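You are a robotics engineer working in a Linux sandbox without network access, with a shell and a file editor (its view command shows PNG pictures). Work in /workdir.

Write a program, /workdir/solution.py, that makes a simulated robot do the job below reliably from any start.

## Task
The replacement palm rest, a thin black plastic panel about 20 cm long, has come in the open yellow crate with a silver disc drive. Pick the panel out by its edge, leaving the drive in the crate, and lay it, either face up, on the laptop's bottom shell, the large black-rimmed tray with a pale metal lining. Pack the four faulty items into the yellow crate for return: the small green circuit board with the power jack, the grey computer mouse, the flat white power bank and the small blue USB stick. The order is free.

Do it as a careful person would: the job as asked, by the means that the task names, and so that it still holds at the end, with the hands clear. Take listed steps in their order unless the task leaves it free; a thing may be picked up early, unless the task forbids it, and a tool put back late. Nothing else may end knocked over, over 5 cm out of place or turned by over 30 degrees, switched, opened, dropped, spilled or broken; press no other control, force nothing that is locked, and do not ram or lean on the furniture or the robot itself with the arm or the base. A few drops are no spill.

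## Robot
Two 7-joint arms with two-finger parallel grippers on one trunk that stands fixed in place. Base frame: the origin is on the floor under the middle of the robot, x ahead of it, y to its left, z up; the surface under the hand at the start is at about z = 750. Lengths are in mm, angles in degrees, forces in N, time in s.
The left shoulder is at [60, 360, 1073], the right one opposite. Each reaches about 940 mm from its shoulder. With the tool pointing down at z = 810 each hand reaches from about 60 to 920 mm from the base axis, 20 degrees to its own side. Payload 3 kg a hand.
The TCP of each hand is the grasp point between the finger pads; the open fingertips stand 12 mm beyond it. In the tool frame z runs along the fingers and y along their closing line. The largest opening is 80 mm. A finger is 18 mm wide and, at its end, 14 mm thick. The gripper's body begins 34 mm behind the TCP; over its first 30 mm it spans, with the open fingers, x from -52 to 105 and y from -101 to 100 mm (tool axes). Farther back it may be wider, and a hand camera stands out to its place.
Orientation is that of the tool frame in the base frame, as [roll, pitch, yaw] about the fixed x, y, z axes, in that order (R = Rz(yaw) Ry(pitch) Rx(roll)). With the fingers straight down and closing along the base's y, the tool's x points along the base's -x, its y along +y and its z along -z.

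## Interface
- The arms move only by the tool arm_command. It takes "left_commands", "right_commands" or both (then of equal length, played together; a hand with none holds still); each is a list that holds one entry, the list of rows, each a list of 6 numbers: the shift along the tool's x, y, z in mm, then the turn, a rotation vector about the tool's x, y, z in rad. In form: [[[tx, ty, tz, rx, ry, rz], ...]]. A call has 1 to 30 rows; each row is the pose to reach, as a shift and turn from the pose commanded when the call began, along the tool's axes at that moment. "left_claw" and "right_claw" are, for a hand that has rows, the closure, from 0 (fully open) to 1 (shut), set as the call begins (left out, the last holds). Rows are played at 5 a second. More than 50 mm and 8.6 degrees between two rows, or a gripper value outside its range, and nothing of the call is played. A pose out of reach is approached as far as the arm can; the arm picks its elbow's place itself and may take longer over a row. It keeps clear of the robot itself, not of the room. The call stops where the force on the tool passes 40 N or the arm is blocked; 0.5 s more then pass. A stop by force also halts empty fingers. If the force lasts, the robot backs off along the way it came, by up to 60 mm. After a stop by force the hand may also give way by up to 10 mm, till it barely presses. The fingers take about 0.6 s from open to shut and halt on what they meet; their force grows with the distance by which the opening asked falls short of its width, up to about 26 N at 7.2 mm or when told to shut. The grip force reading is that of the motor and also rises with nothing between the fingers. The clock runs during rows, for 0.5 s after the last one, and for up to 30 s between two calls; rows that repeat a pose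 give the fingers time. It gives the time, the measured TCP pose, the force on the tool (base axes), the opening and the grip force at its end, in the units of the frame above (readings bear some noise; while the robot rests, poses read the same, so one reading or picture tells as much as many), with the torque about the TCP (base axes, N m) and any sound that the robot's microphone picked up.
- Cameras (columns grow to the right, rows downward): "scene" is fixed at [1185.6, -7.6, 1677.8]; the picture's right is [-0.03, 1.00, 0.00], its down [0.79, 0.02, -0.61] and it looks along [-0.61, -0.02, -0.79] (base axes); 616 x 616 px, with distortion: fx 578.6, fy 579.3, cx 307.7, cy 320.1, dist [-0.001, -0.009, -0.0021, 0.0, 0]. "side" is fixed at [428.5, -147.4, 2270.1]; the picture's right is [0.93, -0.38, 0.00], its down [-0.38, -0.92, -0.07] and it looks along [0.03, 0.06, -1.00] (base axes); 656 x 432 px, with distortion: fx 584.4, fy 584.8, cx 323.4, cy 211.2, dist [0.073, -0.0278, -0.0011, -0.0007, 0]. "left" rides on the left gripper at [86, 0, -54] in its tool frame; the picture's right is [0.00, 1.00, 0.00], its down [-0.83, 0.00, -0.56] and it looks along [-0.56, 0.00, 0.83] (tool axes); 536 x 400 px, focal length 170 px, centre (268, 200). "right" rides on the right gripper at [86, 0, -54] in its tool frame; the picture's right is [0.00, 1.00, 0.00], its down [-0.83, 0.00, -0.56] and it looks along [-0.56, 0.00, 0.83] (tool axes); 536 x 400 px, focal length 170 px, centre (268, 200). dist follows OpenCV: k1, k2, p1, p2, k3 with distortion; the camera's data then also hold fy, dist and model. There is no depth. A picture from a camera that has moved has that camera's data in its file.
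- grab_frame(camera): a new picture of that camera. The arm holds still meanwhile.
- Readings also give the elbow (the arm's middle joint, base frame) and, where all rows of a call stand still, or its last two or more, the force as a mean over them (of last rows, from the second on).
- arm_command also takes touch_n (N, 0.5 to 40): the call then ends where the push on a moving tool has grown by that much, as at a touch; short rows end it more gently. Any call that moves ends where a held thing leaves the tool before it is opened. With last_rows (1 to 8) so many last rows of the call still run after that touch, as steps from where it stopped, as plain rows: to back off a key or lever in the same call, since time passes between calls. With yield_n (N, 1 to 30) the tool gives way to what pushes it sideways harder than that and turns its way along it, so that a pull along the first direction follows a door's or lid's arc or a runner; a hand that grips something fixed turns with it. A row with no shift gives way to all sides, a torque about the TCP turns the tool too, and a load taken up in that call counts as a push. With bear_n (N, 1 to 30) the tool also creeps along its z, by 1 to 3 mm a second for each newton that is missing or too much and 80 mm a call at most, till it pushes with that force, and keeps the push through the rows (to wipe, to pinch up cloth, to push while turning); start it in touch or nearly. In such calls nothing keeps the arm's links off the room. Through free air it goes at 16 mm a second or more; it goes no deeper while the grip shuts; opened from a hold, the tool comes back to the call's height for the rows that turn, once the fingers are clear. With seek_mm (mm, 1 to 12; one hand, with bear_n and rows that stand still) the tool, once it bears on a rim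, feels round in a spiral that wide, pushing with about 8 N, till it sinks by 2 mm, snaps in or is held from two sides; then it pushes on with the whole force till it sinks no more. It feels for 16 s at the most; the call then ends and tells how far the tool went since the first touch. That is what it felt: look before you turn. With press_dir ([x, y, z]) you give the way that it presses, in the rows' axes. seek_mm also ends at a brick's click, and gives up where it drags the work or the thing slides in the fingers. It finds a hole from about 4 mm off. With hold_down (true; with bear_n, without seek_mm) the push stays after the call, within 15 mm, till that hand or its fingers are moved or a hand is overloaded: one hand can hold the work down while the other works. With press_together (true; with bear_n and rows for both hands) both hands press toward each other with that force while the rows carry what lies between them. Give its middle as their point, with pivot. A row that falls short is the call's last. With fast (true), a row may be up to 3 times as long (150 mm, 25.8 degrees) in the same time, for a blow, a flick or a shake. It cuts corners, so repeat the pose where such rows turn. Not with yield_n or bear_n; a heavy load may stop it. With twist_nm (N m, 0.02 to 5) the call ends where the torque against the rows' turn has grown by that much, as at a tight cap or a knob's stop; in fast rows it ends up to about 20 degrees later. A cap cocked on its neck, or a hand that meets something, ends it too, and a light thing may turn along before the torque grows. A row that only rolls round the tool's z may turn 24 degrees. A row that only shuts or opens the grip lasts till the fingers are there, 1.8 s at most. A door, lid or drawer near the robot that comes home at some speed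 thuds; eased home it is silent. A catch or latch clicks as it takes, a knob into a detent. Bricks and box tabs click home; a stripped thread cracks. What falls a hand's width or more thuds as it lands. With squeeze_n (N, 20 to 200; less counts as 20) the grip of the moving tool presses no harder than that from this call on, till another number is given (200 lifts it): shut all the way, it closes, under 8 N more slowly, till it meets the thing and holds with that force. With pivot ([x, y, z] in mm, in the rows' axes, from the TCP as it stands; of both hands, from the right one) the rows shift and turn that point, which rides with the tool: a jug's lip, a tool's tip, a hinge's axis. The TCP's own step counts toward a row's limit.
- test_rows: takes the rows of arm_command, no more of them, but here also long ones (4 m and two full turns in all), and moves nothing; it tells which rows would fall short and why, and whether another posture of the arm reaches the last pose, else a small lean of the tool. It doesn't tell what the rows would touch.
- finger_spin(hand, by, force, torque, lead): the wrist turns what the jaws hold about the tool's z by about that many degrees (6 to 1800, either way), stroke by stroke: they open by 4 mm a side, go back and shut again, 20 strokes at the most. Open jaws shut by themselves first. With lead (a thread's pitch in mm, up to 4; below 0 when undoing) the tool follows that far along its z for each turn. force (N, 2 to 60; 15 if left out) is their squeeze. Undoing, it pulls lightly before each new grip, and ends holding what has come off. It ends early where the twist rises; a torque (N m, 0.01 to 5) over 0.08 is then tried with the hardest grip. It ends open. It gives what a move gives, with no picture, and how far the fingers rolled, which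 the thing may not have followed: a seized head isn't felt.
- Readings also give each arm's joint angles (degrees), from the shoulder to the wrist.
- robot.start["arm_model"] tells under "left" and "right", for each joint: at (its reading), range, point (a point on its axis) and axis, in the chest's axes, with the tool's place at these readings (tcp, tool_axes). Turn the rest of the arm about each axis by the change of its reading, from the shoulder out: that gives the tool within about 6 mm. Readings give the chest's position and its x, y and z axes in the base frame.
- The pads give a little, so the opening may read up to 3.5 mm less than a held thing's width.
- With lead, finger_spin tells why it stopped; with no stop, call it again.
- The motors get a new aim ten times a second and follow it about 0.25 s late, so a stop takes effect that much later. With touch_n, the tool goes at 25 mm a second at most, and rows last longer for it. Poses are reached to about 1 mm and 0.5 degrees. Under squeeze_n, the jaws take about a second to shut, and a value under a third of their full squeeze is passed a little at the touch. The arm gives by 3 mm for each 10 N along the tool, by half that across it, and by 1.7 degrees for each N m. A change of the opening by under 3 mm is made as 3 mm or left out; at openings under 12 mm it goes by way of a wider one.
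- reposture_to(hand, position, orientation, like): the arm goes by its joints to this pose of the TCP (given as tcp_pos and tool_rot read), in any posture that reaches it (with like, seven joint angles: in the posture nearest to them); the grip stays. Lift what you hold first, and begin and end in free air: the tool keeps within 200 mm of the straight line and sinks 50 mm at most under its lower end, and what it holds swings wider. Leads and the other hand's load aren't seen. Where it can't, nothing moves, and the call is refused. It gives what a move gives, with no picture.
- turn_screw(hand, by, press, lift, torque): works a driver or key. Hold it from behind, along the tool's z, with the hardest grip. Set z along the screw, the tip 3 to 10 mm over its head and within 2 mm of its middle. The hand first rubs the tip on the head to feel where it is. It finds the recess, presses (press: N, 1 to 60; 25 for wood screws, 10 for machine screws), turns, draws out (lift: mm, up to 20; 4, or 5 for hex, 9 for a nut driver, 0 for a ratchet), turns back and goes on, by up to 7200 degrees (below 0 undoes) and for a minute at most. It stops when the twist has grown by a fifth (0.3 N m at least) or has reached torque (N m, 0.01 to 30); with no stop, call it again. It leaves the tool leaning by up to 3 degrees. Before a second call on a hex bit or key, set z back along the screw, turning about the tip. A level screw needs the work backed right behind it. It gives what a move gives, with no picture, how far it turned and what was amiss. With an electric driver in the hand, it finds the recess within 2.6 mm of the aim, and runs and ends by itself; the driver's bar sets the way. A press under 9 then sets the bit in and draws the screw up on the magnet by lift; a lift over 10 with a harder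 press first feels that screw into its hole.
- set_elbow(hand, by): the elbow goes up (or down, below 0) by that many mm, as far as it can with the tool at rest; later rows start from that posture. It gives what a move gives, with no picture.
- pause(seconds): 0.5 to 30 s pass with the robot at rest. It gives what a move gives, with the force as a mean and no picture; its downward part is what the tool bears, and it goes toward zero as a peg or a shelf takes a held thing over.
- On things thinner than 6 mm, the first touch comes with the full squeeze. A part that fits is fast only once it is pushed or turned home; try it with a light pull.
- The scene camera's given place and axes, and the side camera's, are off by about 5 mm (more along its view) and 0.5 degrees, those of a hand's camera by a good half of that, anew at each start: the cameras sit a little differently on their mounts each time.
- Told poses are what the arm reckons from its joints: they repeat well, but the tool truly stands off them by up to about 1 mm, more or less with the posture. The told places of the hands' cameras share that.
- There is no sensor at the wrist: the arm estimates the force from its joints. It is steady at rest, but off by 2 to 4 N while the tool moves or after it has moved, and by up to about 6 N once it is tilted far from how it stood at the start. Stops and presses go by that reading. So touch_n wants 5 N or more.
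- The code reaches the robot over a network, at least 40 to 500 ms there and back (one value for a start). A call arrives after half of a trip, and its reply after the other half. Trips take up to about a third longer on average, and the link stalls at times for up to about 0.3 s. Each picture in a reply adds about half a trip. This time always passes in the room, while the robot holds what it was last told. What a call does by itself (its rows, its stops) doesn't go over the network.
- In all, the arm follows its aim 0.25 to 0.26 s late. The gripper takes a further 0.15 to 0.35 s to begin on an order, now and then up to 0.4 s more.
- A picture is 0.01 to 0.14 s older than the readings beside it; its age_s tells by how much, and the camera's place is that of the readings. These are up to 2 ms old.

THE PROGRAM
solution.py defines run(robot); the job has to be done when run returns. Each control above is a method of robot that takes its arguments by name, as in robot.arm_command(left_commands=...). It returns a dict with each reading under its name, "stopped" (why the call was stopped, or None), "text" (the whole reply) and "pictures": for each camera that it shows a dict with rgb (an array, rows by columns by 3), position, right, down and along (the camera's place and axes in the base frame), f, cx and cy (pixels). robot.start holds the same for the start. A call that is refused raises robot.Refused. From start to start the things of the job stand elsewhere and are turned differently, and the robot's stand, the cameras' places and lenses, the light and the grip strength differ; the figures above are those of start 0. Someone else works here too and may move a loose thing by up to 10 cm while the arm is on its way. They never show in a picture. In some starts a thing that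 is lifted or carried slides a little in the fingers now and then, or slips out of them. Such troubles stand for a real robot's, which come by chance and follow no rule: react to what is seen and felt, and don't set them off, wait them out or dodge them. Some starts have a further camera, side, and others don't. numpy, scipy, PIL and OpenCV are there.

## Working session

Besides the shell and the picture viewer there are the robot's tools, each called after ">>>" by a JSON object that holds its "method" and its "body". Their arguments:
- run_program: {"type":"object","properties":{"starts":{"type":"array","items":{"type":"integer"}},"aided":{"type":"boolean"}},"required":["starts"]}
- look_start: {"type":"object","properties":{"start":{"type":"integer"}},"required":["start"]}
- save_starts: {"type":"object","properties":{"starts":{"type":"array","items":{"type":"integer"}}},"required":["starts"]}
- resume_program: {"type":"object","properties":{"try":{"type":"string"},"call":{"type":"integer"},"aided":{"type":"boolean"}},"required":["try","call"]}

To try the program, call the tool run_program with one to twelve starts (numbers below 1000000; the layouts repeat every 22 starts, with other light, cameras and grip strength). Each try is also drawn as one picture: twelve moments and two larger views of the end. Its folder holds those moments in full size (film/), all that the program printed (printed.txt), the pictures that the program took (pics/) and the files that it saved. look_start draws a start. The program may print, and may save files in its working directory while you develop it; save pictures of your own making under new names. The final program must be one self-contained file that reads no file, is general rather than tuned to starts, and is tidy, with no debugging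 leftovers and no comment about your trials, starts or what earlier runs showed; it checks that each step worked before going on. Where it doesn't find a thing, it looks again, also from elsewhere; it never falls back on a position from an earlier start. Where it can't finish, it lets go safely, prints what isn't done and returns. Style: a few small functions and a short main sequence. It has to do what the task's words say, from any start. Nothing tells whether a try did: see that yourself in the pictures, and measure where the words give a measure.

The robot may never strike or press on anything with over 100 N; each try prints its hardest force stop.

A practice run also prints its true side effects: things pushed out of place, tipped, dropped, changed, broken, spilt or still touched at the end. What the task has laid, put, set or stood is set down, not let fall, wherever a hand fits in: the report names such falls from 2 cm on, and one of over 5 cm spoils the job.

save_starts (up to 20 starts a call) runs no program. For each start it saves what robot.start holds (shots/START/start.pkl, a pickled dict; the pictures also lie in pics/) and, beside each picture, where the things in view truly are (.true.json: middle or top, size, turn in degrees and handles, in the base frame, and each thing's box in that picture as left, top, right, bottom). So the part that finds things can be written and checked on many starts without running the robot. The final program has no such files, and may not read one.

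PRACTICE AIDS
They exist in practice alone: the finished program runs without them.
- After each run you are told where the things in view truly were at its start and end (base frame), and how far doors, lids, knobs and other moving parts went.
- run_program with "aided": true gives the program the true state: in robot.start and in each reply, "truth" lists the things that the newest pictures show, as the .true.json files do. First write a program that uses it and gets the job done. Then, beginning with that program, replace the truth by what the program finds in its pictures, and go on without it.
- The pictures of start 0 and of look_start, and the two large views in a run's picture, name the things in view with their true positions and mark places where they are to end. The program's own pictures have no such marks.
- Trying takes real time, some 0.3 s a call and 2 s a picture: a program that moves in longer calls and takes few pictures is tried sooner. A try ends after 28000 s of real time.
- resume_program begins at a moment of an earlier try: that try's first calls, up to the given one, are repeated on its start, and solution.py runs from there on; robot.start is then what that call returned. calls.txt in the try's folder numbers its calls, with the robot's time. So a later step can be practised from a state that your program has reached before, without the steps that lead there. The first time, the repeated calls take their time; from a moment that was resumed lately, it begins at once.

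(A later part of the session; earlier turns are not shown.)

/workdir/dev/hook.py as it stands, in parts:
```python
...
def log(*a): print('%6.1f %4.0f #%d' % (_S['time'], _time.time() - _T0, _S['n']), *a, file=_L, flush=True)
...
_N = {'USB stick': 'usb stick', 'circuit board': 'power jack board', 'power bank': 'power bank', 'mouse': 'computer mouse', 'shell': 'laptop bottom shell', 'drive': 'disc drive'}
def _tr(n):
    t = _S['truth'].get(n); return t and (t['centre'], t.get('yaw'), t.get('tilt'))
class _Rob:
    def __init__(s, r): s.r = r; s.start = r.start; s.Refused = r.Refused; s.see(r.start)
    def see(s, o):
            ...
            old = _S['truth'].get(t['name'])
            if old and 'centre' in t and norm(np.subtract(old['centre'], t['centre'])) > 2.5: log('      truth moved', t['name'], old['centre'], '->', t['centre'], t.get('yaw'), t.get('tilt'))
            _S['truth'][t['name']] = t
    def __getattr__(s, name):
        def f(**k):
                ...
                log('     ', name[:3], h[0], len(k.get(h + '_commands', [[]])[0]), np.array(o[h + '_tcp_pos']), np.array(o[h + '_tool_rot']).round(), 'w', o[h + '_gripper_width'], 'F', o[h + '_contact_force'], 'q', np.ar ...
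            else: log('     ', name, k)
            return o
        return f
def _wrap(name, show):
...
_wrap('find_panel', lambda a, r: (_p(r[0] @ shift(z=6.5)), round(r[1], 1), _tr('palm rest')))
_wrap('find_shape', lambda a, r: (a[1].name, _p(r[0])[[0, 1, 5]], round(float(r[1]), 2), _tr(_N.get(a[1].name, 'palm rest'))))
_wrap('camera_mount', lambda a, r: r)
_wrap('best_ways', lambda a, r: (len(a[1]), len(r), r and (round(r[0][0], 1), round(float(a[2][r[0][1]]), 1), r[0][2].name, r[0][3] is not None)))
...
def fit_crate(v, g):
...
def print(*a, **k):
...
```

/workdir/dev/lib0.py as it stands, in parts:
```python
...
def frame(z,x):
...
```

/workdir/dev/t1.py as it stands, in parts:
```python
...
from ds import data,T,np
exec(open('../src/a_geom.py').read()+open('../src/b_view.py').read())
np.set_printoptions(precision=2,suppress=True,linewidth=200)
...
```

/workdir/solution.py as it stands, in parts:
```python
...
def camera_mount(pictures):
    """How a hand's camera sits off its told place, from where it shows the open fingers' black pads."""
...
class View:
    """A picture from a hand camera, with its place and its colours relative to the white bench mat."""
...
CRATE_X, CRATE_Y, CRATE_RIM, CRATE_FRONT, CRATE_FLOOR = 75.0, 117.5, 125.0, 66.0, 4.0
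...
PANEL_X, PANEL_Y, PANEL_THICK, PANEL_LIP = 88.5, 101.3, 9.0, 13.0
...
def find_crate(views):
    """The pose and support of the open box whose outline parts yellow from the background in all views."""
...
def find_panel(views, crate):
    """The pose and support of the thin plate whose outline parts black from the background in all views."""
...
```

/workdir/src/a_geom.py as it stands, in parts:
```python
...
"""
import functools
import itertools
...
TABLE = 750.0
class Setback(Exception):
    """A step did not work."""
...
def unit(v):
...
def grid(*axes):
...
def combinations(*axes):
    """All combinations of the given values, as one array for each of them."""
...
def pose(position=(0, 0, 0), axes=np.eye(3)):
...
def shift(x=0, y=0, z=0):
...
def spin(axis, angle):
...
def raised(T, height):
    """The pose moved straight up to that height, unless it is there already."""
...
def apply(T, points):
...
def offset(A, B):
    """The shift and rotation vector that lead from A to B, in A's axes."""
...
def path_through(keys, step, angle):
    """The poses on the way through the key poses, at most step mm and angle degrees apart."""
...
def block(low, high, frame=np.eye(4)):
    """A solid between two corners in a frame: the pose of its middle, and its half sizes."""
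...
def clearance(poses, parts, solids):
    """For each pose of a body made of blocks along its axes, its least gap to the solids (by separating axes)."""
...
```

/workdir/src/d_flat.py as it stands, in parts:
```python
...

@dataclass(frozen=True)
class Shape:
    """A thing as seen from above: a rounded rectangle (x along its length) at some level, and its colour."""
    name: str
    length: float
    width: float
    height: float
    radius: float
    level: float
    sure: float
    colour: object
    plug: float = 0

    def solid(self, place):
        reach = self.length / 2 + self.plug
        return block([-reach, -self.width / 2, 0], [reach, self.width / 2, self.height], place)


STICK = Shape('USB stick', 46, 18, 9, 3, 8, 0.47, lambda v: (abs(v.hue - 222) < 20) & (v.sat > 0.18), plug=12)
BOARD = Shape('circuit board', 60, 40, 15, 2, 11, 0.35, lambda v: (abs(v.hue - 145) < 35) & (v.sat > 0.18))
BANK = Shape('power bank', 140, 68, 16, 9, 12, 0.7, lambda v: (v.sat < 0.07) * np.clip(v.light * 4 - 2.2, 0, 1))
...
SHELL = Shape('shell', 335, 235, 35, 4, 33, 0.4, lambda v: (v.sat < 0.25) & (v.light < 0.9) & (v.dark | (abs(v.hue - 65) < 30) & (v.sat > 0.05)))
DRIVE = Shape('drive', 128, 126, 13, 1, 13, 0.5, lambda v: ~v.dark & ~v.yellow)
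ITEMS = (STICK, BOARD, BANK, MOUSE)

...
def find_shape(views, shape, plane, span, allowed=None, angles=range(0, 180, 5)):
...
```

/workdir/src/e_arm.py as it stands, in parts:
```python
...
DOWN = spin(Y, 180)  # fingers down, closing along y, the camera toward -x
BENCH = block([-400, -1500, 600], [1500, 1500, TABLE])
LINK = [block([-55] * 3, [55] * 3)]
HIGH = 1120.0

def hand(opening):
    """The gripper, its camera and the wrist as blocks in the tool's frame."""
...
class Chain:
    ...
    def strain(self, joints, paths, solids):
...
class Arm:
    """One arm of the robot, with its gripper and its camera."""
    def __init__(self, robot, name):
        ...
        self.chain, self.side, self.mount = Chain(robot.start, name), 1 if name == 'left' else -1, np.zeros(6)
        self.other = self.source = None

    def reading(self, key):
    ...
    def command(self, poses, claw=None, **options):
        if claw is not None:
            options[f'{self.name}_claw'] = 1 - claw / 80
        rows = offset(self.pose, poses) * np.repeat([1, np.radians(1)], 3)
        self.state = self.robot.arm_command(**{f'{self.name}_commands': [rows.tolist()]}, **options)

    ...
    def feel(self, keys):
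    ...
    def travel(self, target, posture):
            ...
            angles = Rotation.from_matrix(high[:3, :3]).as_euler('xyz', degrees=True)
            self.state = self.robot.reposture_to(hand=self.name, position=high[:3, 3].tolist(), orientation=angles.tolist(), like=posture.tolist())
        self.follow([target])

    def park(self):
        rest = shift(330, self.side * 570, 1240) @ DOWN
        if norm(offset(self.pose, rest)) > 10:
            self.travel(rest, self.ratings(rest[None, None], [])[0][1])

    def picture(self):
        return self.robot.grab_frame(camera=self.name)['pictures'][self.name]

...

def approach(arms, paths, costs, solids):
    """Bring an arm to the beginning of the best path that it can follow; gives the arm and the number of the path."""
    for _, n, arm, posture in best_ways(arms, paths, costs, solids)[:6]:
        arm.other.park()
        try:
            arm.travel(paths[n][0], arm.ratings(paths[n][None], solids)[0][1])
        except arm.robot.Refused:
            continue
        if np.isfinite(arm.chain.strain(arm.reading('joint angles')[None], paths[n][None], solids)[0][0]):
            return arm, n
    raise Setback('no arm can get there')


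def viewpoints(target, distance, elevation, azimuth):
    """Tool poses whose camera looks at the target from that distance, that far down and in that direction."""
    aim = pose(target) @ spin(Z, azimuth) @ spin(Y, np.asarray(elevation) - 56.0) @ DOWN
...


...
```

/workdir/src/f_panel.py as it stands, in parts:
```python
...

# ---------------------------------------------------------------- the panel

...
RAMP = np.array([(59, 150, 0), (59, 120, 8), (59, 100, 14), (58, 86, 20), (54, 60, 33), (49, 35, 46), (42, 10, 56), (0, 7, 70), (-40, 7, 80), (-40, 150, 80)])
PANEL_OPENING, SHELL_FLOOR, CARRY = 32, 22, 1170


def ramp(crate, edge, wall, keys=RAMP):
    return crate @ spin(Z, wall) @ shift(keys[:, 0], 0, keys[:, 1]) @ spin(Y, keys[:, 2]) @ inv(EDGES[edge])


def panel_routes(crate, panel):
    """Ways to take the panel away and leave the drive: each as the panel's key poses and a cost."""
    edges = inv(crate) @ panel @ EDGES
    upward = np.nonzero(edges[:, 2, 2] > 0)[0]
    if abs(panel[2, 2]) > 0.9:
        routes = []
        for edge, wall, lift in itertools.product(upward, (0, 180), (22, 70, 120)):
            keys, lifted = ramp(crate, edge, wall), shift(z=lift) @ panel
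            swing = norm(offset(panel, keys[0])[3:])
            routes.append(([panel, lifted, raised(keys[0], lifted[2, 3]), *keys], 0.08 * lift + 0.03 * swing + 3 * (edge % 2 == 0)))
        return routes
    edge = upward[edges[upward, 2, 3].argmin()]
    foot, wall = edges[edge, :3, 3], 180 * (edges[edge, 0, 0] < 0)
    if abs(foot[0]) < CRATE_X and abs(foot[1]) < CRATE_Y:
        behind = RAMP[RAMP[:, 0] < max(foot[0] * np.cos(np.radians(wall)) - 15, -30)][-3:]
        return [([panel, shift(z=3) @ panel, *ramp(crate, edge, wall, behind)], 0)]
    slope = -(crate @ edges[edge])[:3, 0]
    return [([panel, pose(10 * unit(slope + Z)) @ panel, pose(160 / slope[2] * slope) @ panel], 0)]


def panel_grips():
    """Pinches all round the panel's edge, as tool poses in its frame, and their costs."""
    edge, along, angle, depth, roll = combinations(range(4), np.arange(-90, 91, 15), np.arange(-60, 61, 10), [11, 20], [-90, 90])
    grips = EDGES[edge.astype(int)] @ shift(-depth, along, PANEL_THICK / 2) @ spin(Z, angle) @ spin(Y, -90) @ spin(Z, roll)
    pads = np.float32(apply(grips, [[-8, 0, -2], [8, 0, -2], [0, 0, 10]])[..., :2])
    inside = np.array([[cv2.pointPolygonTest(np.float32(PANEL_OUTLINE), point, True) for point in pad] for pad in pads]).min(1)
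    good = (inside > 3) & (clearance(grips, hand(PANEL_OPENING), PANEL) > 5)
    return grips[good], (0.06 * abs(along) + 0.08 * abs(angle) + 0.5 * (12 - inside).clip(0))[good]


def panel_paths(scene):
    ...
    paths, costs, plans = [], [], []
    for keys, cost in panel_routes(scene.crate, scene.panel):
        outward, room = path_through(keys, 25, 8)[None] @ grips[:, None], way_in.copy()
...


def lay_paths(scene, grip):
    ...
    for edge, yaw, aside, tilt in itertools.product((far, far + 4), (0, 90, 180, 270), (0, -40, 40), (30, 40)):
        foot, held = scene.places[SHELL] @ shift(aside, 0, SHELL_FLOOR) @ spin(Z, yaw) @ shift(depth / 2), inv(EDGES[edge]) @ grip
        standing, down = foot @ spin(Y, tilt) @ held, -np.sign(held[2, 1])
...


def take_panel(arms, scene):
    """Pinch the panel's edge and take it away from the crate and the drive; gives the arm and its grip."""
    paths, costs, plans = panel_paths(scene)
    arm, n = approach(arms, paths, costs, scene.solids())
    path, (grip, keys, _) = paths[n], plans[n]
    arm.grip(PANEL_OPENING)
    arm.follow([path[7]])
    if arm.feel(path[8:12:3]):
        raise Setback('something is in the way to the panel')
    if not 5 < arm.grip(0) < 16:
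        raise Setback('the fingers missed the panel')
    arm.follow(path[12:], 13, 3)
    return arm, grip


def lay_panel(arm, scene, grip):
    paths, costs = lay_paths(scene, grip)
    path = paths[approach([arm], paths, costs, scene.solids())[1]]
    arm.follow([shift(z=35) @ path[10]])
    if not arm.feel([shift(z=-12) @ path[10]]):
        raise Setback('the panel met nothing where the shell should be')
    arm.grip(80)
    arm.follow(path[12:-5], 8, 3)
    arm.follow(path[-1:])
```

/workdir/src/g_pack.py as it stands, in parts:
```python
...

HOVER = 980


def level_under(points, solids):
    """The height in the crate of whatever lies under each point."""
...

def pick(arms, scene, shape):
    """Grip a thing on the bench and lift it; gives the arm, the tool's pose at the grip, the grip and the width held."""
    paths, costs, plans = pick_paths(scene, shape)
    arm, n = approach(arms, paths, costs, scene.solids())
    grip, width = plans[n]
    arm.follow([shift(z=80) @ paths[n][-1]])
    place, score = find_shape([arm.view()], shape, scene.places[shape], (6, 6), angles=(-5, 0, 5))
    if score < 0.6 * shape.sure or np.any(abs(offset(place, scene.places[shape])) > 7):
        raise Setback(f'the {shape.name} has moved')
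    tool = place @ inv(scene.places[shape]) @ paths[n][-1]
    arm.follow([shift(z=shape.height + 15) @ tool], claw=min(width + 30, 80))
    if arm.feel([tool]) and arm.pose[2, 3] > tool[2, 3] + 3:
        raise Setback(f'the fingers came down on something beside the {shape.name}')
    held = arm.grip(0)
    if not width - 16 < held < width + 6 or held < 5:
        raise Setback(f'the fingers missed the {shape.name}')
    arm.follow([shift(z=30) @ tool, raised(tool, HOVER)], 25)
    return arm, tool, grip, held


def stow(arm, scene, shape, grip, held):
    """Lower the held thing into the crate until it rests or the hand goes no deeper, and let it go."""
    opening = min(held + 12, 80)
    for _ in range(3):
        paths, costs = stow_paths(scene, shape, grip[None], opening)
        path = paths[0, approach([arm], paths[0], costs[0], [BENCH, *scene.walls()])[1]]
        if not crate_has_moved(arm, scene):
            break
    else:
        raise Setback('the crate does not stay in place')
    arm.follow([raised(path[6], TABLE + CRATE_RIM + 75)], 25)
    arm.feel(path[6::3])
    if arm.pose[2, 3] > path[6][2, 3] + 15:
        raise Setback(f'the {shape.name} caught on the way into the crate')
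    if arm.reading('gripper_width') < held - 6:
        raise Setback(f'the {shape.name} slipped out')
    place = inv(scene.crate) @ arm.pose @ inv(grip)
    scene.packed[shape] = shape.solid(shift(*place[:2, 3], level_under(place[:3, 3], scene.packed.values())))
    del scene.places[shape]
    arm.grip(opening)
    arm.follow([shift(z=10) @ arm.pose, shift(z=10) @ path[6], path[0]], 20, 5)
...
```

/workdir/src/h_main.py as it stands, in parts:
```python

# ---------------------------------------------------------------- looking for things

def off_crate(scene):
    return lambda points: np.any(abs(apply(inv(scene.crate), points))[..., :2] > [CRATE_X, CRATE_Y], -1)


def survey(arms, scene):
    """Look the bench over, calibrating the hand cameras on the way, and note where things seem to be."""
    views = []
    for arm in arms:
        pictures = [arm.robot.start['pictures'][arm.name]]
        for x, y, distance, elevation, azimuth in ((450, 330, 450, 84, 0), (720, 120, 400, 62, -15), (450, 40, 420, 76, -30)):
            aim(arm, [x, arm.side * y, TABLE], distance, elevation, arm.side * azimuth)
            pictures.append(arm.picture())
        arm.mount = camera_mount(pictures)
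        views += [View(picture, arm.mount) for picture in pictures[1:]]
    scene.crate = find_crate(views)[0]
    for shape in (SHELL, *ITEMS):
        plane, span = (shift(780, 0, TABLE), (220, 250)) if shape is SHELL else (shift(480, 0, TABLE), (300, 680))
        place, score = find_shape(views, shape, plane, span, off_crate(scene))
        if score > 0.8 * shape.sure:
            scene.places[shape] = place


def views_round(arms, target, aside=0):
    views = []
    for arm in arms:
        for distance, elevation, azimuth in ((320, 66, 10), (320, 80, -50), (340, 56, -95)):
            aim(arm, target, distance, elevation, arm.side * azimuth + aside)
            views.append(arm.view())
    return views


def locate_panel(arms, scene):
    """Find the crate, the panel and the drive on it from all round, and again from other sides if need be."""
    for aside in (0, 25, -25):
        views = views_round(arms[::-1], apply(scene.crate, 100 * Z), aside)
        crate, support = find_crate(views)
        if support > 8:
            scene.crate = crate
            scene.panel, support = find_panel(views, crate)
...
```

```bash
cd /workdir && python - <<'E'
p='src/e_arm.py'; s=open(p).read()
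s=s.replace("""        self.other = self.source = None
""","""        self.other, self.source, self.claw, self.doubt = None, None, 80, 0
""")
s=s.replace("""            options[f'{self.name}_claw'] = 1 - claw / 80
""","""            self.claw, options[f'{self.name}_claw'] = claw, 1 - claw / 80
""")
s=s.replace("""            self.state = self.robot.reposture_to(hand=self.name, position=high[:3, 3].tolist(), orientation=angles.tolist(), like=posture.tolist())
        self.follow([target])
""","""            try:
                self.state = self.robot.reposture_to(hand=self.name, position=high[:3, 3].tolist(), orientation=angles.tolist(), like=posture.tolist())
            except self.robot.Refused as refusal:
                raise Setback(f'the {self.name} arm has no way: {refusal}')
        self.follow([target])
""")
s=s.replace("""    def picture(self):""","""    def let_go(self):
        \"\"\"Set down whatever the hand holds, where it came from or else straight below, and draw the hand clear.\"\"\"
        if self.claw == 0 and self.width > 4:
            if self.source is not None:
                self.rise(HOVER)
                approach([self], [path_through([raised(self.source, HOVER), self.source], 30, 8)], [0], [BENCH])
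            self.feel([shift(z=TABLE + 15 - self.pose[2, 3]) @ self.pose if self.source is None else self.source])
        if self.pose[2, 3] < HOVER - 20 or self.claw == 0:
            self.grip(min(max(self.claw, self.width + 16), 80))
            self.follow([self.pose @ shift(z=-30)], 10)
            self.rise(HOVER + 50)
        if self.claw < 80:
            self.grip(80)

    def picture(self):""")
s=s.replace("HIGH = 1120.0","HOVER, HIGH = 980, 1120")
a=s.index("def approach("); b=s.index("def viewpoints")
s=s[:a]+'''def approach(arms, paths, costs, solids):
    """Bring an arm to the beginning of the best path that it can follow; gives the arm and the number of the path."""
    costs = costs + arms[0].doubt * np.random.default_rng(arms[0].doubt).random(len(costs))
    for _, n, arm, _ in best_ways(arms, paths, costs, solids)[:6]:
        arm.other.park()
        with contextlib.suppress(Setback):
            arm.travel(paths[n][0], arm.ratings(paths[n][None], solids)[0][1])
            if np.isfinite(arm.chain.strain(arm.reading('joint angles')[None], paths[n][None], solids)[0][0]):
                return arm, n
        if arm.state['stopped']:
            raise Setback(f"the {arm.name} arm was stopped: {arm.state['stopped']}")
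    raise Setback('no arm can get there')


'''+s[b:]
open(p,'w').write(s.rstrip()+'\n')
p='src/a_geom.py'; s=open(p).read(); s=s.replace("import functools","import contextlib\nimport functools"); open(p,'w').write(s)

p='src/d_flat.py'; s=open(p).read()
s=s.replace("    plug: float = 0\n","    plug: float = 0\n    floors: tuple = (0,)\n")
s=s.replace("ITEMS = (","PALM_REST = Shape('panel', 202, 177, 9, 6, 9, 0.4, lambda v: v.dark, floors=(0, 29))\nITEMS = (")
open(p,'w').write(s)

p='src/f_panel.py'; s=open(p).read()
a=s.index("@dataclass"); b=s.index("# ---------------------------------------------------------------- the panel")
s=s[:a]+'''@dataclass
class Scene:
    """Where things were last seen: flat things by their shape, and what is in or at the crate as solids in its frame."""
    crate: np.ndarray = None
    panel: np.ndarray = None
    places: dict = field(default_factory=dict)
    packed: dict = field(default_factory=dict)
    beside: list = field(default_factory=list)

    def walls(self):
        return [block(low, high, self.crate) for low, high in CRATE_WALLS + self.beside]

    def solids(self, but=None):
        return [BENCH, *self.walls(), *(shape.solid(T) for shape, T in self.places.items() if shape is not but)]

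    def in_crate(self, points):
        return np.all(abs(apply(inv(self.crate), points))[..., :2] < [CRATE_X, CRATE_Y], -1)


'''+s[b:]
s=s.replace("PANEL_OPENING, SHELL_FLOOR, CARRY = 32, 22, 1170","PANEL_OPENING, SHELL_FLOOR, CARRY = 32, 22, 1100")
a=s.index("def ramp("); b=s.index("def panel_grips")
s=s[:a]+'''def ramp(crate, edge, wall, keys=RAMP):
    return crate @ spin(Z, wall) @ shift(keys[:, 0], 0, keys[:, 1]) @ spin(Y, keys[:, 2]) @ inv(EDGES[edge])


def panel_routes(scene):
    """Ways to take the panel away and leave the drive: each as the panel's key poses and a cost."""
    crate, panel = scene.crate, scene.panel
    edges = inv(crate) @ panel @ EDGES
    upward = np.nonzero(edges[:, 2, 2] > 0)[0]
    if abs(panel[2, 2]) > 0.9:
        if DRIVE not in scene.places:
            return [([panel, shift(z=60) @ panel], 0)]
        routes = []
        for edge, wall, lift in itertools.product(upward, (0, 180), (22, 70, 120)):
            keys, lifted = ramp(crate, edge, wall), shift(z=lift) @ panel
            cost = 0.08 * lift + 0.03 * norm(offset(panel, keys[0])[3:]) + 3 * (edge % 2 == 0)
            routes.append(([panel, lifted, raised(keys[0], lifted[2, 3]), *keys], cost))
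        return routes
    edge = upward[edges[upward, 2, 3].argmin()]
    foot, wall = edges[edge, :3, 3], 180 * (edges[edge, 0, 0] < 0)
    if scene.in_crate(apply(crate, foot)):
        behind = RAMP[RAMP[:, 0] < max(foot[0] * np.cos(np.radians(wall)) - 15, -30)][-3:]
        behind[:, 1] = behind[:, 1].clip(foot[2])
        return [([panel, shift(z=3) @ panel, *ramp(crate, edge, wall, behind)], 0)]
    slope = -(crate @ edges[edge])[:3, 0]
    return [([panel, pose(10 * unit(slope + Z)) @ panel, pose(160 / slope[2] * slope) @ panel], 0)]


'''+s[b:]
s=s.replace("+ 0.5 * (12 - inside).clip(0))[good]","+ 0.5 * (9 - inside).clip(0) + 0.3 * (depth - 11))[good]")
s=s.replace("for keys, cost in panel_routes(scene.crate, scene.panel):","for keys, cost in panel_routes(scene):")
s=s.replace("spin(Z, yaw) @ shift(depth / 2), inv","spin(Z, yaw) @ shift(depth / 2 + 4), inv")
a=s.index("def take_panel")
s=s[:a]+'''def take_panel(arms, scene):
    """Pinch the panel's edge and take it away from the crate and the drive; gives the arm and its grip."""
    paths, costs, plans = panel_paths(scene)
    arm, n = approach(arms, paths, costs, scene.solids())
    path, arm.source = paths[n], None
    arm.grip(PANEL_OPENING)
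    arm.follow([path[7]])
    if arm.feel(path[8:12:3]):
        raise Setback('something is in the way to the panel')
    if not 5 < arm.grip(0) < 16:
        raise Setback('the fingers missed the panel')
    scene.places.pop(DRIVE, None)
    arm.follow(path[12:], 13, 2.5)
    scene.panel = None
    return arm, plans[n][0]


def lay_panel(arm, scene, grip):
    paths, costs = lay_paths(scene, grip)
    path = paths[approach([arm], paths, costs, scene.solids())[1]]
    arm.follow([shift(z=45) @ path[10]])
    arm.feel([shift(z=-4) @ path[10]])
    if arm.width < 5:
        raise Setback('the panel slipped out')
    arm.grip(80)
    arm.follow(path[12:-5], 8, 3)
    arm.follow(path[-1:])


def shift_panel(arms, scene):
    """Take the panel, lying flat, by the strip between its edge and its window, and lay it in the middle of the shell."""
    side, flip, yaw = combinations([90, 270], [90, 270], [0, 180])
    grips = spin(Z, side) @ shift(61, 0, 14) @ spin(Z, flip) @ DOWN
    starts, ends = scene.places[PALM_REST] @ grips, scene.places[SHELL] @ shift(z=SHELL_FLOOR + 3) @ spin(Z, yaw) @ grips
    paths = [path_through([raised(A, HOVER), A, raised(A, 930), raised(B, 930), B], 40, 10) for A, B in zip(starts, ends)]
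    solids = scene.solids(but=PALM_REST)
    costs = [0 if clearance(raised(A, 800)[None], hand(80), scene.walls())[0] > 2 else np.inf for A in starts]
    arm, n = approach(arms, paths, costs, solids)
    arm.follow([shift(z=45) @ starts[n]])
    arm.feel([starts[n]])
    arm.source = starts[n]
    if not 40 < arm.grip(0) < 66:
        raise Setback('the fingers missed the panel')
    del scene.places[PALM_REST]
    arm.follow([raised(starts[n], 930), raised(ends[n], 930), shift(z=30) @ ends[n]], 25, 5)
    arm.feel([ends[n]])
    arm.grip(80)
    arm.rise(HOVER)


def prop_drive(arms, scene):
    """Where the drive leans on the panel outside the crate, push its foot in so far that the crate's wall will hold it up."""
    x, y, _ = apply(inv(scene.crate), scene.places.pop(DRIVE)[:3, 3])
    wall = scene.crate @ shift(np.sign(x) * CRATE_X, y) @ spin(Z, 180 * (x > 0))
    start, end = (wall @ shift(-out, 0, 7) @ DOWN @ spin(Y, -20) @ shift(z=-12) for out in (135, 68))
    arm, _ = approach(arms, [path_through([raised(start, HOVER + 50), start, end], 30, 8)], [0], scene.solids())
    arm.grip(0)
    arm.follow([shift(z=25) @ start])
    arm.feel([start])
    arm.feel([end])
    arm.follow([start, raised(start, HOVER + 50)], 20)
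    arm.grip(80)
    scene.beside = [([np.sign(x) * CRATE_X, y - 75, 0], [np.sign(x) * (CRATE_X + 65), y + 75, CRATE_RIM - 10])]
'''
open(p,'w').write(s)

p='src/g_pack.py'; s=open(p).read()
s=s.replace("HOVER = 980\n\n\n","")
a=s.index("def pick(")
s=s[:a]+'''def pick(arms, scene, shape):
    """Grip a thing on the bench and lift it; gives the arm and its grip."""
    paths, costs, plans = pick_paths(scene, shape)
    arm, n = approach(arms, paths, costs, scene.solids())
    tool, (grip, width) = paths[n][-1], plans[n]
    arm.follow([shift(z=shape.height + 15) @ tool], 25)
    arm.view()
    if width < 50:
        arm.grip(width + 30)
    if arm.feel([tool]) and arm.pose[2, 3] > tool[2, 3] + 3:
        raise Setback(f'the fingers came down on something beside the {shape.name}')
    arm.source = tool
    if not max(width - 16, 5) < arm.grip(0) < width + 6:
        raise Setback(f'the fingers missed the {shape.name}')
    arm.follow([shift(z=30) @ tool, raised(tool, HOVER)], 25)
    return arm, grip


def stow(arm, scene, shape, grip):
    """Lower the held thing into the crate until it rests or the hand goes no deeper, and let it go."""
    held = arm.width
    for _ in range(3):
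        paths, costs = stow_paths(scene, shape, grip[None])
        path = paths[0, approach([arm], paths[0], costs[0], [BENCH, *scene.walls()])[1]]
        if not crate_has_moved(arm, scene):
            break
    else:
        raise Setback('the crate does not stay in place')
    arm.follow([raised(path[6], TABLE + CRATE_RIM + 75)], 25)
    arm.feel(path[6::3])
    if arm.pose[2, 3] > TABLE + CRATE_RIM - 25:
        raise Setback(f'the {shape.name} caught on the way into the crate')
    if arm.width < min(held - 8, held / 2):
        raise Setback(f'the {shape.name} slipped out')
    place = inv(scene.crate) @ arm.pose @ inv(grip)
    level = shift(*place[:2, 3], level_under(place[:3, 3], scene.packed.values())) @ spin(Z, 90 * (abs(place[1, 0]) > 0.7))
    scene.packed[shape] = shape.solid(level)
    del scene.places[shape]
    arm.grip(min(arm.width + 10, 80))
    arm.follow([shift(z=10) @ arm.pose, raised(shift(z=10) @ path[6], arm.pose[2, 3] + 10), path[0]], 20, 5)
    arm.grip(80)
    find_shape([arm.view()], shape, scene.crate @ level, (20, 20), angles=range(-20, 21, 5))
'''
open(p,'w').write(s)

open('src/h_main.py','w').write('''
# ---------------------------------------------------------------- looking for things

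def survey(arms, scene):
    """Look the bench over, calibrating the hand cameras on the way, and note where things seem to be."""
    views = []
    for arm in arms:
        pictures = [arm.robot.start['pictures'][arm.name]]
        for x, y, distance, elevation, azimuth in ((450, 330, 450, 84, 0), (720, 120, 400, 62, -15), (450, 40, 420, 76, -30)):
            aim(arm, [x, arm.side * y, TABLE], distance, elevation, arm.side * azimuth)
            pictures.append(arm.picture())
        arm.mount = camera_mount(pictures)
        views += [View(picture, arm.mount) for picture in pictures[1:]]
    scene.crate, support = find_crate(views)
    if support < 4:
        raise Setback('the crate is not to be seen')
    for shape in (SHELL, *ITEMS):
        plane, span = (shift(780, 0, TABLE), (220, 250)) if shape is SHELL else (shift(480, 0, TABLE), (300, 680))
        place, score = find_shape(views, shape, plane, span, lambda points: ~scene.in_crate(points))
        if score > 0.8 * shape.sure:
            scene.places[shape] = place


def look(arm, target, distance, elevation, azimuth):
    """A list with the view of the target from about there, or an empty one if the arm can't get there."""
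    try:
        aim(arm, target, distance, elevation, azimuth)
        return [arm.view()]
    except Setback:
        if arm.state['stopped']:
            raise
        return []


def locate_crate(arms, scene):
    """Find the crate from several sides, and from others if need be; gives the views."""
    for aside in (0, 25, -25):
        views = [view for arm in arms for distance, elevation, azimuth in ((320, 66, 10), (320, 80, -50), (340, 56, -95))
                 for view in look(arm, apply(scene.crate, 100 * Z), distance, elevation, arm.side * azimuth + aside)]
        crate, support = find_crate(views) if len(views) > 1 else (None, 0)
        if support > 8:
            scene.crate = crate
            return views
    raise Setback('the crate is not to be seen')


def crate_has_moved(arm, scene):
    crate, support = fit_crate([arm.view()], scene.crate)
    moved = support < 8 or np.any(abs(offset(crate, scene.crate)) > [4, 6, 1, 1, 1, 2.5])
    if moved:
        locate_crate([arm], scene)
    return moved


def upper_face(panel):
    return panel @ (shift(z=PANEL_THICK) if panel[2, 2] > 0 else spin(X, 180))


def locate_panel(arms, scene):
    """Find the panel on, in or at the crate, and the drive on it; tells whether the panel is there."""
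    views = locate_crate(arms[::-1], scene)
    panel, support = find_panel(views, scene.crate)
    if abs(panel[2, 2]) < 0.99:
        face = upper_face(panel)
        for arm in arms:
            views += look(arm, face[:3, 3], 280, 58, np.degrees(np.arctan2(-face[1, 2], -face[0, 2])) - 20 * arm.side)
        panel, support = find_panel(views, scene.crate)
    if support < 15 or clearance(panel[None], PANEL, scene.walls())[0] > 12:
        return False
    scene.panel = panel
    scene.places.pop(DRIVE, None)
    place, score = find_shape(views, DRIVE, upper_face(panel), (50, 50), angles=range(0, 90, 3))
    if score > DRIVE.sure:
        scene.places[DRIVE] = place
    return True


def locate(arms, scene, shape, last, looks=9):
    """Look for a flat thing where it should be, and then at ever farther places; tells whether it was found."""
    spots = grid([420, 680], [-450, -150, 150, 450], [TABLE]).reshape(-1, 3)
    scene.places.pop(shape, None)
    for spot in [np.array([*last[:2], TABLE]), *spots[np.argsort(norm(spots - last, axis=1))]][:looks]:
        views = look(arms[int(spot[1] < scene.crate[1, 3])], spot, 250 + shape.length / 2, 76, 0)
        finds = [find_shape(views, shape, pose(spot + floor * Z), (200, 200), lambda points: ~scene.in_crate(points)) for floor in shape.floors if views]
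        place, score = max(finds, key=lambda find: find[1], default=(None, 0))
        if score > shape.sure:
            scene.places[shape] = place
            return True
    return False


# ---------------------------------------------------------------- the job

def panel_is_laid(scene):
    return PALM_REST in scene.places and np.all(abs(offset(scene.places[SHELL], scene.places[PALM_REST])[:2]) < [55, 32])


def move_panel(arms, scene):
    if SHELL not in scene.places and not locate(arms, scene, SHELL, scene.crate[:3, 3] + 300 * X):
        raise Setback('the shell is not to be seen')
    shell = scene.places[SHELL][:3, 3]
    if scene.panel is None and arms[0].doubt and locate(arms, scene, PALM_REST, shell, 2):
        pass
    elif locate_panel(arms, scene):
        if DRIVE in scene.places and not scene.beside and abs(scene.panel[2, 2]) < 0.9 and not scene.in_crate(scene.panel[:3, 3]):
            prop_drive(arms, scene)
            if not locate_panel(arms, scene):
                raise Setback('the panel is not to be seen')
        arm, grip = take_panel(arms, scene)
        lay_panel(arm, scene, grip)
        locate(arms, scene, PALM_REST, shell, 2)
    else:
        locate(arms, scene, PALM_REST, shell)
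    if PALM_REST in scene.places and not panel_is_laid(scene):
        shift_panel(arms, scene)
        locate(arms, scene, PALM_REST, shell, 2)
    if not panel_is_laid(scene):
        raise Setback('the panel is not seen on the shell')


def check_drive(arms, scene):
    views = locate_crate([arms[int(scene.crate[1, 3] < 0)]], scene)
    place, score = find_shape(views, DRIVE, scene.crate @ shift(z=CRATE_FLOOR), (8, 50), angles=(-4, 0, 4))
    if score > DRIVE.sure:
        scene.packed[DRIVE] = DRIVE.solid(inv(scene.crate) @ place)


def pack(arms, scene, shape):
    if not locate(arms, scene, shape, scene.places.get(shape, scene.crate)[:3, 3]):
        raise Setback(f'the {shape.name} is not to be seen')
    arm, grip = pick(arms, scene, shape)
    stow(arm, scene, shape, grip)


def attempt(job, arms, *details):
    """Try a job a few times, with ever more variety in the choice of ways; tells whether it was done."""
    for doubt in (0, 1, 8, 16, 24):
        for arm in arms:
            arm.doubt = doubt
        try:
            job(arms, *details)
            return True
        except Setback as setback:
            print(f'Setback: {setback}')
        for arm in arms:
            with contextlib.suppress(Setback):
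                arm.let_go()
    return False


def run(robot):
    arms, scene = [Arm(robot, 'left'), Arm(robot, 'right')], Scene()
    arms[0].other, arms[1].other = arms[::-1]
    attempt(survey, arms, scene)
    attempt(move_panel, arms, scene)
    attempt(check_drive, arms, scene)
    for shape in ITEMS:
        attempt(pack, arms, scene, shape)
    for arm in arms:
        with contextlib.suppress(Setback):
            arm.park()
''')

p='dev/hook.py'; s=open(p).read()
s=s.replace("""            else: log('     ', name, k)
""","""                _inhand(o, h)
            elif name == 'grab_frame': _S['pic'] += 1
            else: log('     ', name, k)
""")
s=s.replace("class _Rob:","""def _inhand(o, h):
    T = pose(np.array(o[h + '_tcp_pos']), Rotation.from_euler('xyz', o[h + '_tool_rot'], degrees=True).as_matrix())
    if o[h + '_finger_force'] < 8 or o[h + '_gripper_width'] < 3: _S[h] = None; return
    c = [(norm(np.subtract(t['centre'], T[:3, 3])), t) for t in o.get('truth', []) if t['name'] in ('palm rest', 'usb stick', 'power jack board', 'power bank', 'computer mouse')]
    if not c: return
    t = min(c, key=lambda x: x[0])[1]; r = apply(inv(T), t['centre'])
    if _S.get(h) is None or norm(r - _S[h]) > 2.5: log('      INHAND', t['name'], r, 'tilt', t['tilt']); _S[h] = r
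class _Rob:""")
s=s.replace("if old and 'centre' in t and norm(np.subtract(old['centre'], t['centre'])) > 2.5: log(","if old and 'centre' in t and norm(np.subtract(old['centre'], t['centre'])) > 2.5 and (t['centre'][2] < 905 or 'drive' in t['name']): log(")
s=s.replace("_wrap('camera_mount'","_wrap('take_panel', lambda a, r: (r[1][:2, 3], r[1][:2, 2]))\n_wrap('pick', lambda a, r: (r[0].name, inv(r[1])[:3, 3], np.degrees(np.arcsin(r[1][2, 0])).round()))\n_wrap('camera_mount'")
s=s.replace("_tr(_N.get(a[1].name, 'palm rest'))))","_tr(_N.get(a[1].name, 'palm rest')), 'pic', _S['pic']))")
open(p,'w').write(s)
E
sed -i 's/^DRIVE = Shape(.drive., 128, 126, 13, 1, 13, 0.5,/DRIVE = Shape('"'"'drive'"'"', 128, 126, 13, 1, 13, 0.3,/' src/d_flat.py; ./mk src/*.py dev/hook.py; python -c "
import ast;ast.parse(open('solution.py').read())"; python -m pyflakes solution.py 2>&1 | head; ls runs/018_start8/pics | head -5; cd dev; python t12.py 44 59 55
```

```text
python3.13: No module named pyflakes
000_left.json
000_left.png
000_right.json
000_right.png
000_scene.json
 0 n912 best 4.8 ways  10 t 2.4 0.5 | 15.6/10.9 right edge 1 lift 22 room 10 grip [ 60. -90.] [-0.5  0.9] cam 1 plug 12 q None
15 n284 best 0.9 ways  32 t 0.3 0.2 | 2.5/0.9 left edge 2 lift 9 room 9 grip [78.  0.] [-1.  0.] cam -1 plug 50 q None
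11 n254 best 0.0 ways  37 t 0.3 0.3 | 1.9/0.0 right edge 3 lift 3 room 31 grip [ 0. 90.] [-0. -1.] cam -1 plug 50 q None
```

>>> {"method": "run_program", "body": {"starts": [16,6,5,0], "aided": true}}

```text
start 16: the program ran to its end; ended at 619 s after 303 calls; force stops 0; side effects: none; picture: runs/019_start16/film.png
truly, at the start (base frame, mm): palm rest middle [395.0, -44.0, 832.0], turned -167.0 degrees; laptop bottom shell middle [781.0, -17.0, 775.0], turned 90.0 degrees; power bank middle [360.0, 326.0, 758.0], turned 168.0 degrees; parts bin middle [490.0, 7.0, 812.0], turned 13.0 degrees; power jack board middle [339.0, 133.0, 757.0], turned 98.0 degrees; computer mouse middle [543.0, -450.0, 769.0], turned -105.0 degrees; usb stick middle [464.0, 383.0, 754.0], turned 28.0 degrees; tweezers leg middle [602.0, 253.0, 754.0], turned to -0.0 degrees (shut 0.0, open 6.0); disc drive middle [359.0, -56.0, 804.0], turned -167.0 degrees; tweezers middle [608.0, 256.0, 754.0], turned 90.0 degrees; disc drive tray middle [359.0, -67.0, 800.0], slid to 0.0 (shut 0.0, open 95.0); steel parts dish middle [680.0, 300.0, 759.0], turned 86.0 degrees; small plastic cup middle [650.0, 480.0, 772.0], turned 90.0 degrees; soldering iron cord middle [782.0, -277.0, 777.0]; soldering iron plug middle [665.0, -470.0, 807.0], turned 90.0 degrees
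truly, at the end (base frame, mm): palm rest middle [781.0, -40.0, 786.0], turned -89.0 degrees; laptop bottom shell middle [781.0, -17.0, 775.0], turned 90.0 degrees; power bank middle [497.0, 8.0, 772.0], turned 104.0 degrees; parts bin middle [497.0, 9.0, 812.0], turned 14.0 degrees; power jack board middle [546.0, -38.0, 767.0], turned -164.0 degrees; computer mouse middle [490.0, 8.0, 800.0], turned -76.0 degrees; usb stick middle [529.0, -51.0, 758.0], turned -166.0 degrees
truly, parts that move: tweezers leg turns from 0 (shut) to 6 (open) degrees: -0 at the start, -0 to -0 on the way, -0 at the end; disc drive tray slides from 0 (shut) to 95 (open) mm: 0 at the start, 0 to 0 on the way, 0 at the end; bit case lid turns from 0 (shut) to 180 (open) degrees: 180 at the start, 180 to 180 on the way, 180 at the end; bench socket switch turns from -14 (shut) to 14 (open) degrees: -14 at the start, -14 to -14 on the way, -14 at the end; fan rotor turns from 0 (shut) to 360 (open) degrees: 0 at the start, 0 to 0 on the way, 0 at the end; board holder jaw slides from 0 (shut) to 60 (open) mm: -0 at the start, -0 to -0 on the way, -0 at the end; multimeter dial turns from 0 (shut) to 120 (open) degrees: 0 at the start, 0 to 0 on the way, 0 at the end; disc drive eject button slides from 0 (shut) to 2 (open) mm: -0 at the start, -0 to -0 on the way, -0 at the end
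Setback: the panel is not seen on the shell
Setback: the panel is not seen on the shell
Setback: the crate is not to be seen
Setback: the crate is not to be seen
Setback: the crate is not to be seen
Setback: the crate is not to be seen
Setback: the crate is not to be seen
Setback: the USB stick is not to be seen
Setback: the fingers missed the USB stick
sim 619 s, real 640 s

start 6: the program ran to its end; ended at 488 s after 237 calls; force stops 0; side effects: disc tray was changed; picture: runs/019_start6/film.png
truly, at the start (base frame, mm): palm rest middle [410.0, 0.0, 881.0], turned 180.0 degrees; laptop bottom shell middle [781.0, 33.0, 775.0], turned 90.0 degrees; power bank middle [541.0, 528.0, 758.0], turned -171.0 degrees; parts bin middle [454.0, 16.0, 812.0], turned -99.0 degrees; power jack board middle [387.0, 185.0, 757.0], turned 10.0 degrees; computer mouse middle [405.0, -365.0, 769.0], turned 15.0 degrees; usb stick middle [529.0, 174.0, 754.0], turned 112.0 degrees; disc drive eject button middle [427.0, -73.0, 890.0], slid to -0.0 (shut 0.0, open 2.0); disc drive tray middle [402.0, -19.0, 889.0], slid to 0.0 (shut 0.0, open 95.0); disc drive middle [406.0, -8.0, 890.0], turned -173.0 degrees; tweezers leg middle [602.0, 303.0, 754.0], turned to -0.0 degrees (shut 0.0, open 6.0); tweezers middle [608.0, 306.0, 754.0], turned 90.0 degrees; soldering iron cord middle [782.0, -227.0, 777.0]; steel parts dish middle [680.0, 350.0, 759.0], turned 86.0 degrees; soldering iron plug middle [665.0, -420.0, 807.0], turned 90.0 degrees; small plastic cup middle [650.0, 530.0, 772.0], turned 90.0 degrees
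truly, at the end (base frame, mm): palm rest middle [781.0, 4.0, 786.0], turned 177.0 degrees; laptop bottom shell middle [781.0, 33.0, 775.0], turned 90.0 degrees; power bank middle [458.0, 21.0, 784.0], turned -9.0 degrees; parts bin middle [455.0, 22.0, 812.0], turned -99.0 degrees; power jack board middle [409.0, -6.0, 775.0], turned -12.0 degrees; computer mouse middle [459.0, 20.0, 811.0], turned -11.0 degrees; usb stick middle [409.0, 62.0, 771.0], turned 82.0 degrees
truly, parts that move: disc drive eject button slides from 0 (shut) to 2 (open) mm: -0 at the start, -0 to -0 on the way, -0 at the end; disc drive tray slides from 0 (shut) to 95 (open) mm: 0 at the start, 0 to 6.4 on the way, 6.4 at the end; tweezers leg turns from 0 (shut) to 6 (open) degrees: -0 at the start, -0 to -0 on the way, -0 at the end; bench socket switch turns from -14 (shut) to 14 (open) degrees: -14 at the start, -14 to -14 on the way, -14 at the end; hinge leaf turns from 0 (shut) to 175 (open) degrees: -0 at the start, -0 to -0 on the way, -0 at the end; bit case lid turns from 0 (shut) to 180 (open) degrees: 180 at the start, 180 to 180 on the way, 180 at the end; multimeter dial turns from 0 (shut) to 120 (open) degrees: 0 at the start, 0 to 0 on the way, 0 at the end; board holder jaw slides from 0 (shut) to 60 (open) mm: -0 at the start, -0 to -0 on the way, -0 at the end
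Setback: the panel is not seen on the shell
Setback: the panel is not seen on the shell
Setback: the fingers missed the USB stick
Setback: the USB stick is not to be seen
sim 488 s, real 617 s

start 5: the program ran to its end; ended at 416 s after 194 calls; force stops 0; side effects: none; picture: runs/019_start5/film.png
truly, at the start (base frame, mm): palm rest middle [360.0, -50.0, 881.0], turned -180.0 degrees; laptop bottom shell middle [731.0, -17.0, 775.0], turned 90.0 degrees; power bank middle [375.0, 356.0, 758.0], turned 112.0 degrees; parts bin middle [406.0, -104.0, 812.0], turned 35.0 degrees; power jack board middle [295.0, 130.0, 757.0], turned 120.0 degrees; computer mouse middle [489.0, -402.0, 769.0], turned 143.0 degrees; usb stick middle [380.0, 269.0, 754.0], turned 168.0 degrees; tweezers leg middle [552.0, 253.0, 754.0], turned to -0.0 degrees (shut 0.0, open 6.0); tweezers middle [558.0, 256.0, 754.0], turned 90.0 degrees; steel parts dish middle [630.0, 300.0, 759.0], turned 86.0 degrees; disc drive middle [356.0, -58.0, 890.0], turned -173.0 degrees; small plastic cup middle [600.0, 480.0, 772.0], turned 90.0 degrees; disc drive tray middle [352.0, -69.0, 889.0], slid to 0.0 (shut 0.0, open 95.0); soldering iron cord middle [732.0, -277.0, 777.0]; soldering iron plug middle [615.0, -470.0, 807.0], turned 90.0 degrees; modem card middle [778.0, 265.0, 754.0], turned 78.0 degrees
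truly, at the end (base frame, mm): palm rest middle [740.0, -42.0, 786.0], turned -85.0 degrees; laptop bottom shell middle [731.0, -17.0, 775.0], turned 90.0 degrees; power bank middle [403.0, -107.0, 782.0], turned 124.0 degrees; parts bin middle [403.0, -107.0, 812.0], turned 34.0 degrees; power jack board middle [403.0, -177.0, 774.0], turned 33.0 degrees; computer mouse middle [398.0, -108.0, 809.0], turned 127.0 degrees; usb stick middle [473.0, -139.0, 771.0], turned 34.0 degrees
truly, parts that move: tweezers leg turns from 0 (shut) to 6 (open) degrees: -0 at the start, -0 to -0 on the way, -0 at the end; disc drive tray slides from 0 (shut) to 95 (open) mm: 0 at the start, 0 to 0 on the way, 0 at the end; bit case lid turns from 0 (shut) to 180 (open) degrees: 180 at the start, 180 to 180 on the way, 180 at the end; bench socket switch turns from -14 (shut) to 14 (open) degrees: -14 at the start, -14 to -14 on the way, -14 at the end; fan rotor turns from 0 (shut) to 360 (open) degrees: 0 at the start, 0 to 0 on the way, 0 at the end; board holder jaw slides from 0 (shut) to 60 (open) mm: -0 at the start, -0 to -0 on the way, -0 at the end
Setback: the crate is not to be seen
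Setback: the crate is not to be seen
Setback: the crate is not to be seen
Setback: the crate is not to be seen
Setback: the crate is not to be seen
sim 416 s, real 433 s

start 0: the program ran to its end; ended at 1006 s after 399 calls; force stops 0; side effects: disc tray was changed; picture: runs/019_start0/film.png
truly, at the start (base frame, mm): palm rest middle [460.0, -50.0, 881.0], turned 180.0 degrees; laptop bottom shell middle [831.0, -17.0, 775.0], turned 90.0 degrees; power bank middle [554.0, 332.0, 758.0], turned -73.0 degrees; parts bin middle [524.0, -16.0, 812.0], turned -130.0 degrees; power jack board middle [392.0, 188.0, 757.0], turned 86.0 degrees; computer mouse middle [456.0, -447.0, 769.0], turned -24.0 degrees; usb stick middle [561.0, 195.0, 754.0], turned 17.0 degrees; disc drive eject button middle [477.0, -123.0, 890.0], slid to -0.0 (shut 0.0, open 2.0); tweezers leg middle [652.0, 253.0, 754.0], turned to -0.0 degrees (shut 0.0, open 6.0); tweezers middle [658.0, 256.0, 754.0], turned 90.0 degrees; disc drive tray middle [452.0, -69.0, 889.0], slid to 0.0 (shut 0.0, open 95.0); steel parts dish middle [730.0, 300.0, 759.0], turned 86.0 degrees; disc drive middle [456.0, -58.0, 890.0], turned -173.0 degrees; soldering iron plug middle [715.0, -470.0, 807.0], turned 90.0 degrees; small plastic cup middle [700.0, 480.0, 772.0], turned 90.0 degrees
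truly, at the end (base frame, mm): palm rest middle [853.0, 23.0, 785.0], turned -92.0 degrees; laptop bottom shell middle [832.0, -17.0, 775.0], turned 90.0 degrees; power bank middle [529.0, -8.0, 789.0], turned -41.0 degrees; parts bin middle [530.0, -9.0, 812.0], turned -131.0 degrees; power jack board middle [474.0, -5.0, 774.0], turned -40.0 degrees; computer mouse middle [527.0, -13.0, 816.0], turned 139.0 degrees; usb stick middle [495.0, 44.0, 771.0], turned -130.0 degrees
truly, parts that move: disc drive eject button slides from 0 (shut) to 2 (open) mm: -0 at the start, -0 to -0 on the way, -0 at the end; tweezers leg turns from 0 (shut) to 6 (open) degrees: -0 at the start, -0 to -0 on the way, -0 at the end; disc drive tray slides from 0 (shut) to 95 (open) mm: 0 at the start, 0 to 6.5 on the way, 6.5 at the end; bench socket switch turns from -14 (shut) to 14 (open) degrees: -14 at the start, -14 to -14 on the way, -14 at the end; fan rotor turns from 0 (shut) to 360 (open) degrees: 0 at the start, 0 to 0 on the way, 0 at the end; bit case lid turns from 0 (shut) to 180 (open) degrees: 180 at the start, 180 to 180 on the way, 180 at the end; board holder jaw slides from 0 (shut) to 60 (open) mm: -0 at the start, -0 to -0 on the way, -0 at the end; multimeter dial turns from 0 (shut) to 120 (open) degrees: 0 at the start, 0 to 0 on the way, 0 at the end
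Setback: the panel is not seen on the shell
Setback: the panel is not seen on the shell
Setback: the panel is not seen on the shell
Setback: the panel is not seen on the shell
Setback: the panel is not seen on the shell
Setback: the left arm was stopped: stopped in row 5 (left hand): the held thing left the tool; the commanded pose is now the measured one
Setback: the left arm was stopped: stopped in row 10 (left hand): the held thing left the tool; the commanded pose is now the measured one
Setback: the right arm was stopped: stopped in row 8 (right hand): the held thing left the tool; the commanded pose is now the measured one
sim 1005 s, real 1285 s
```

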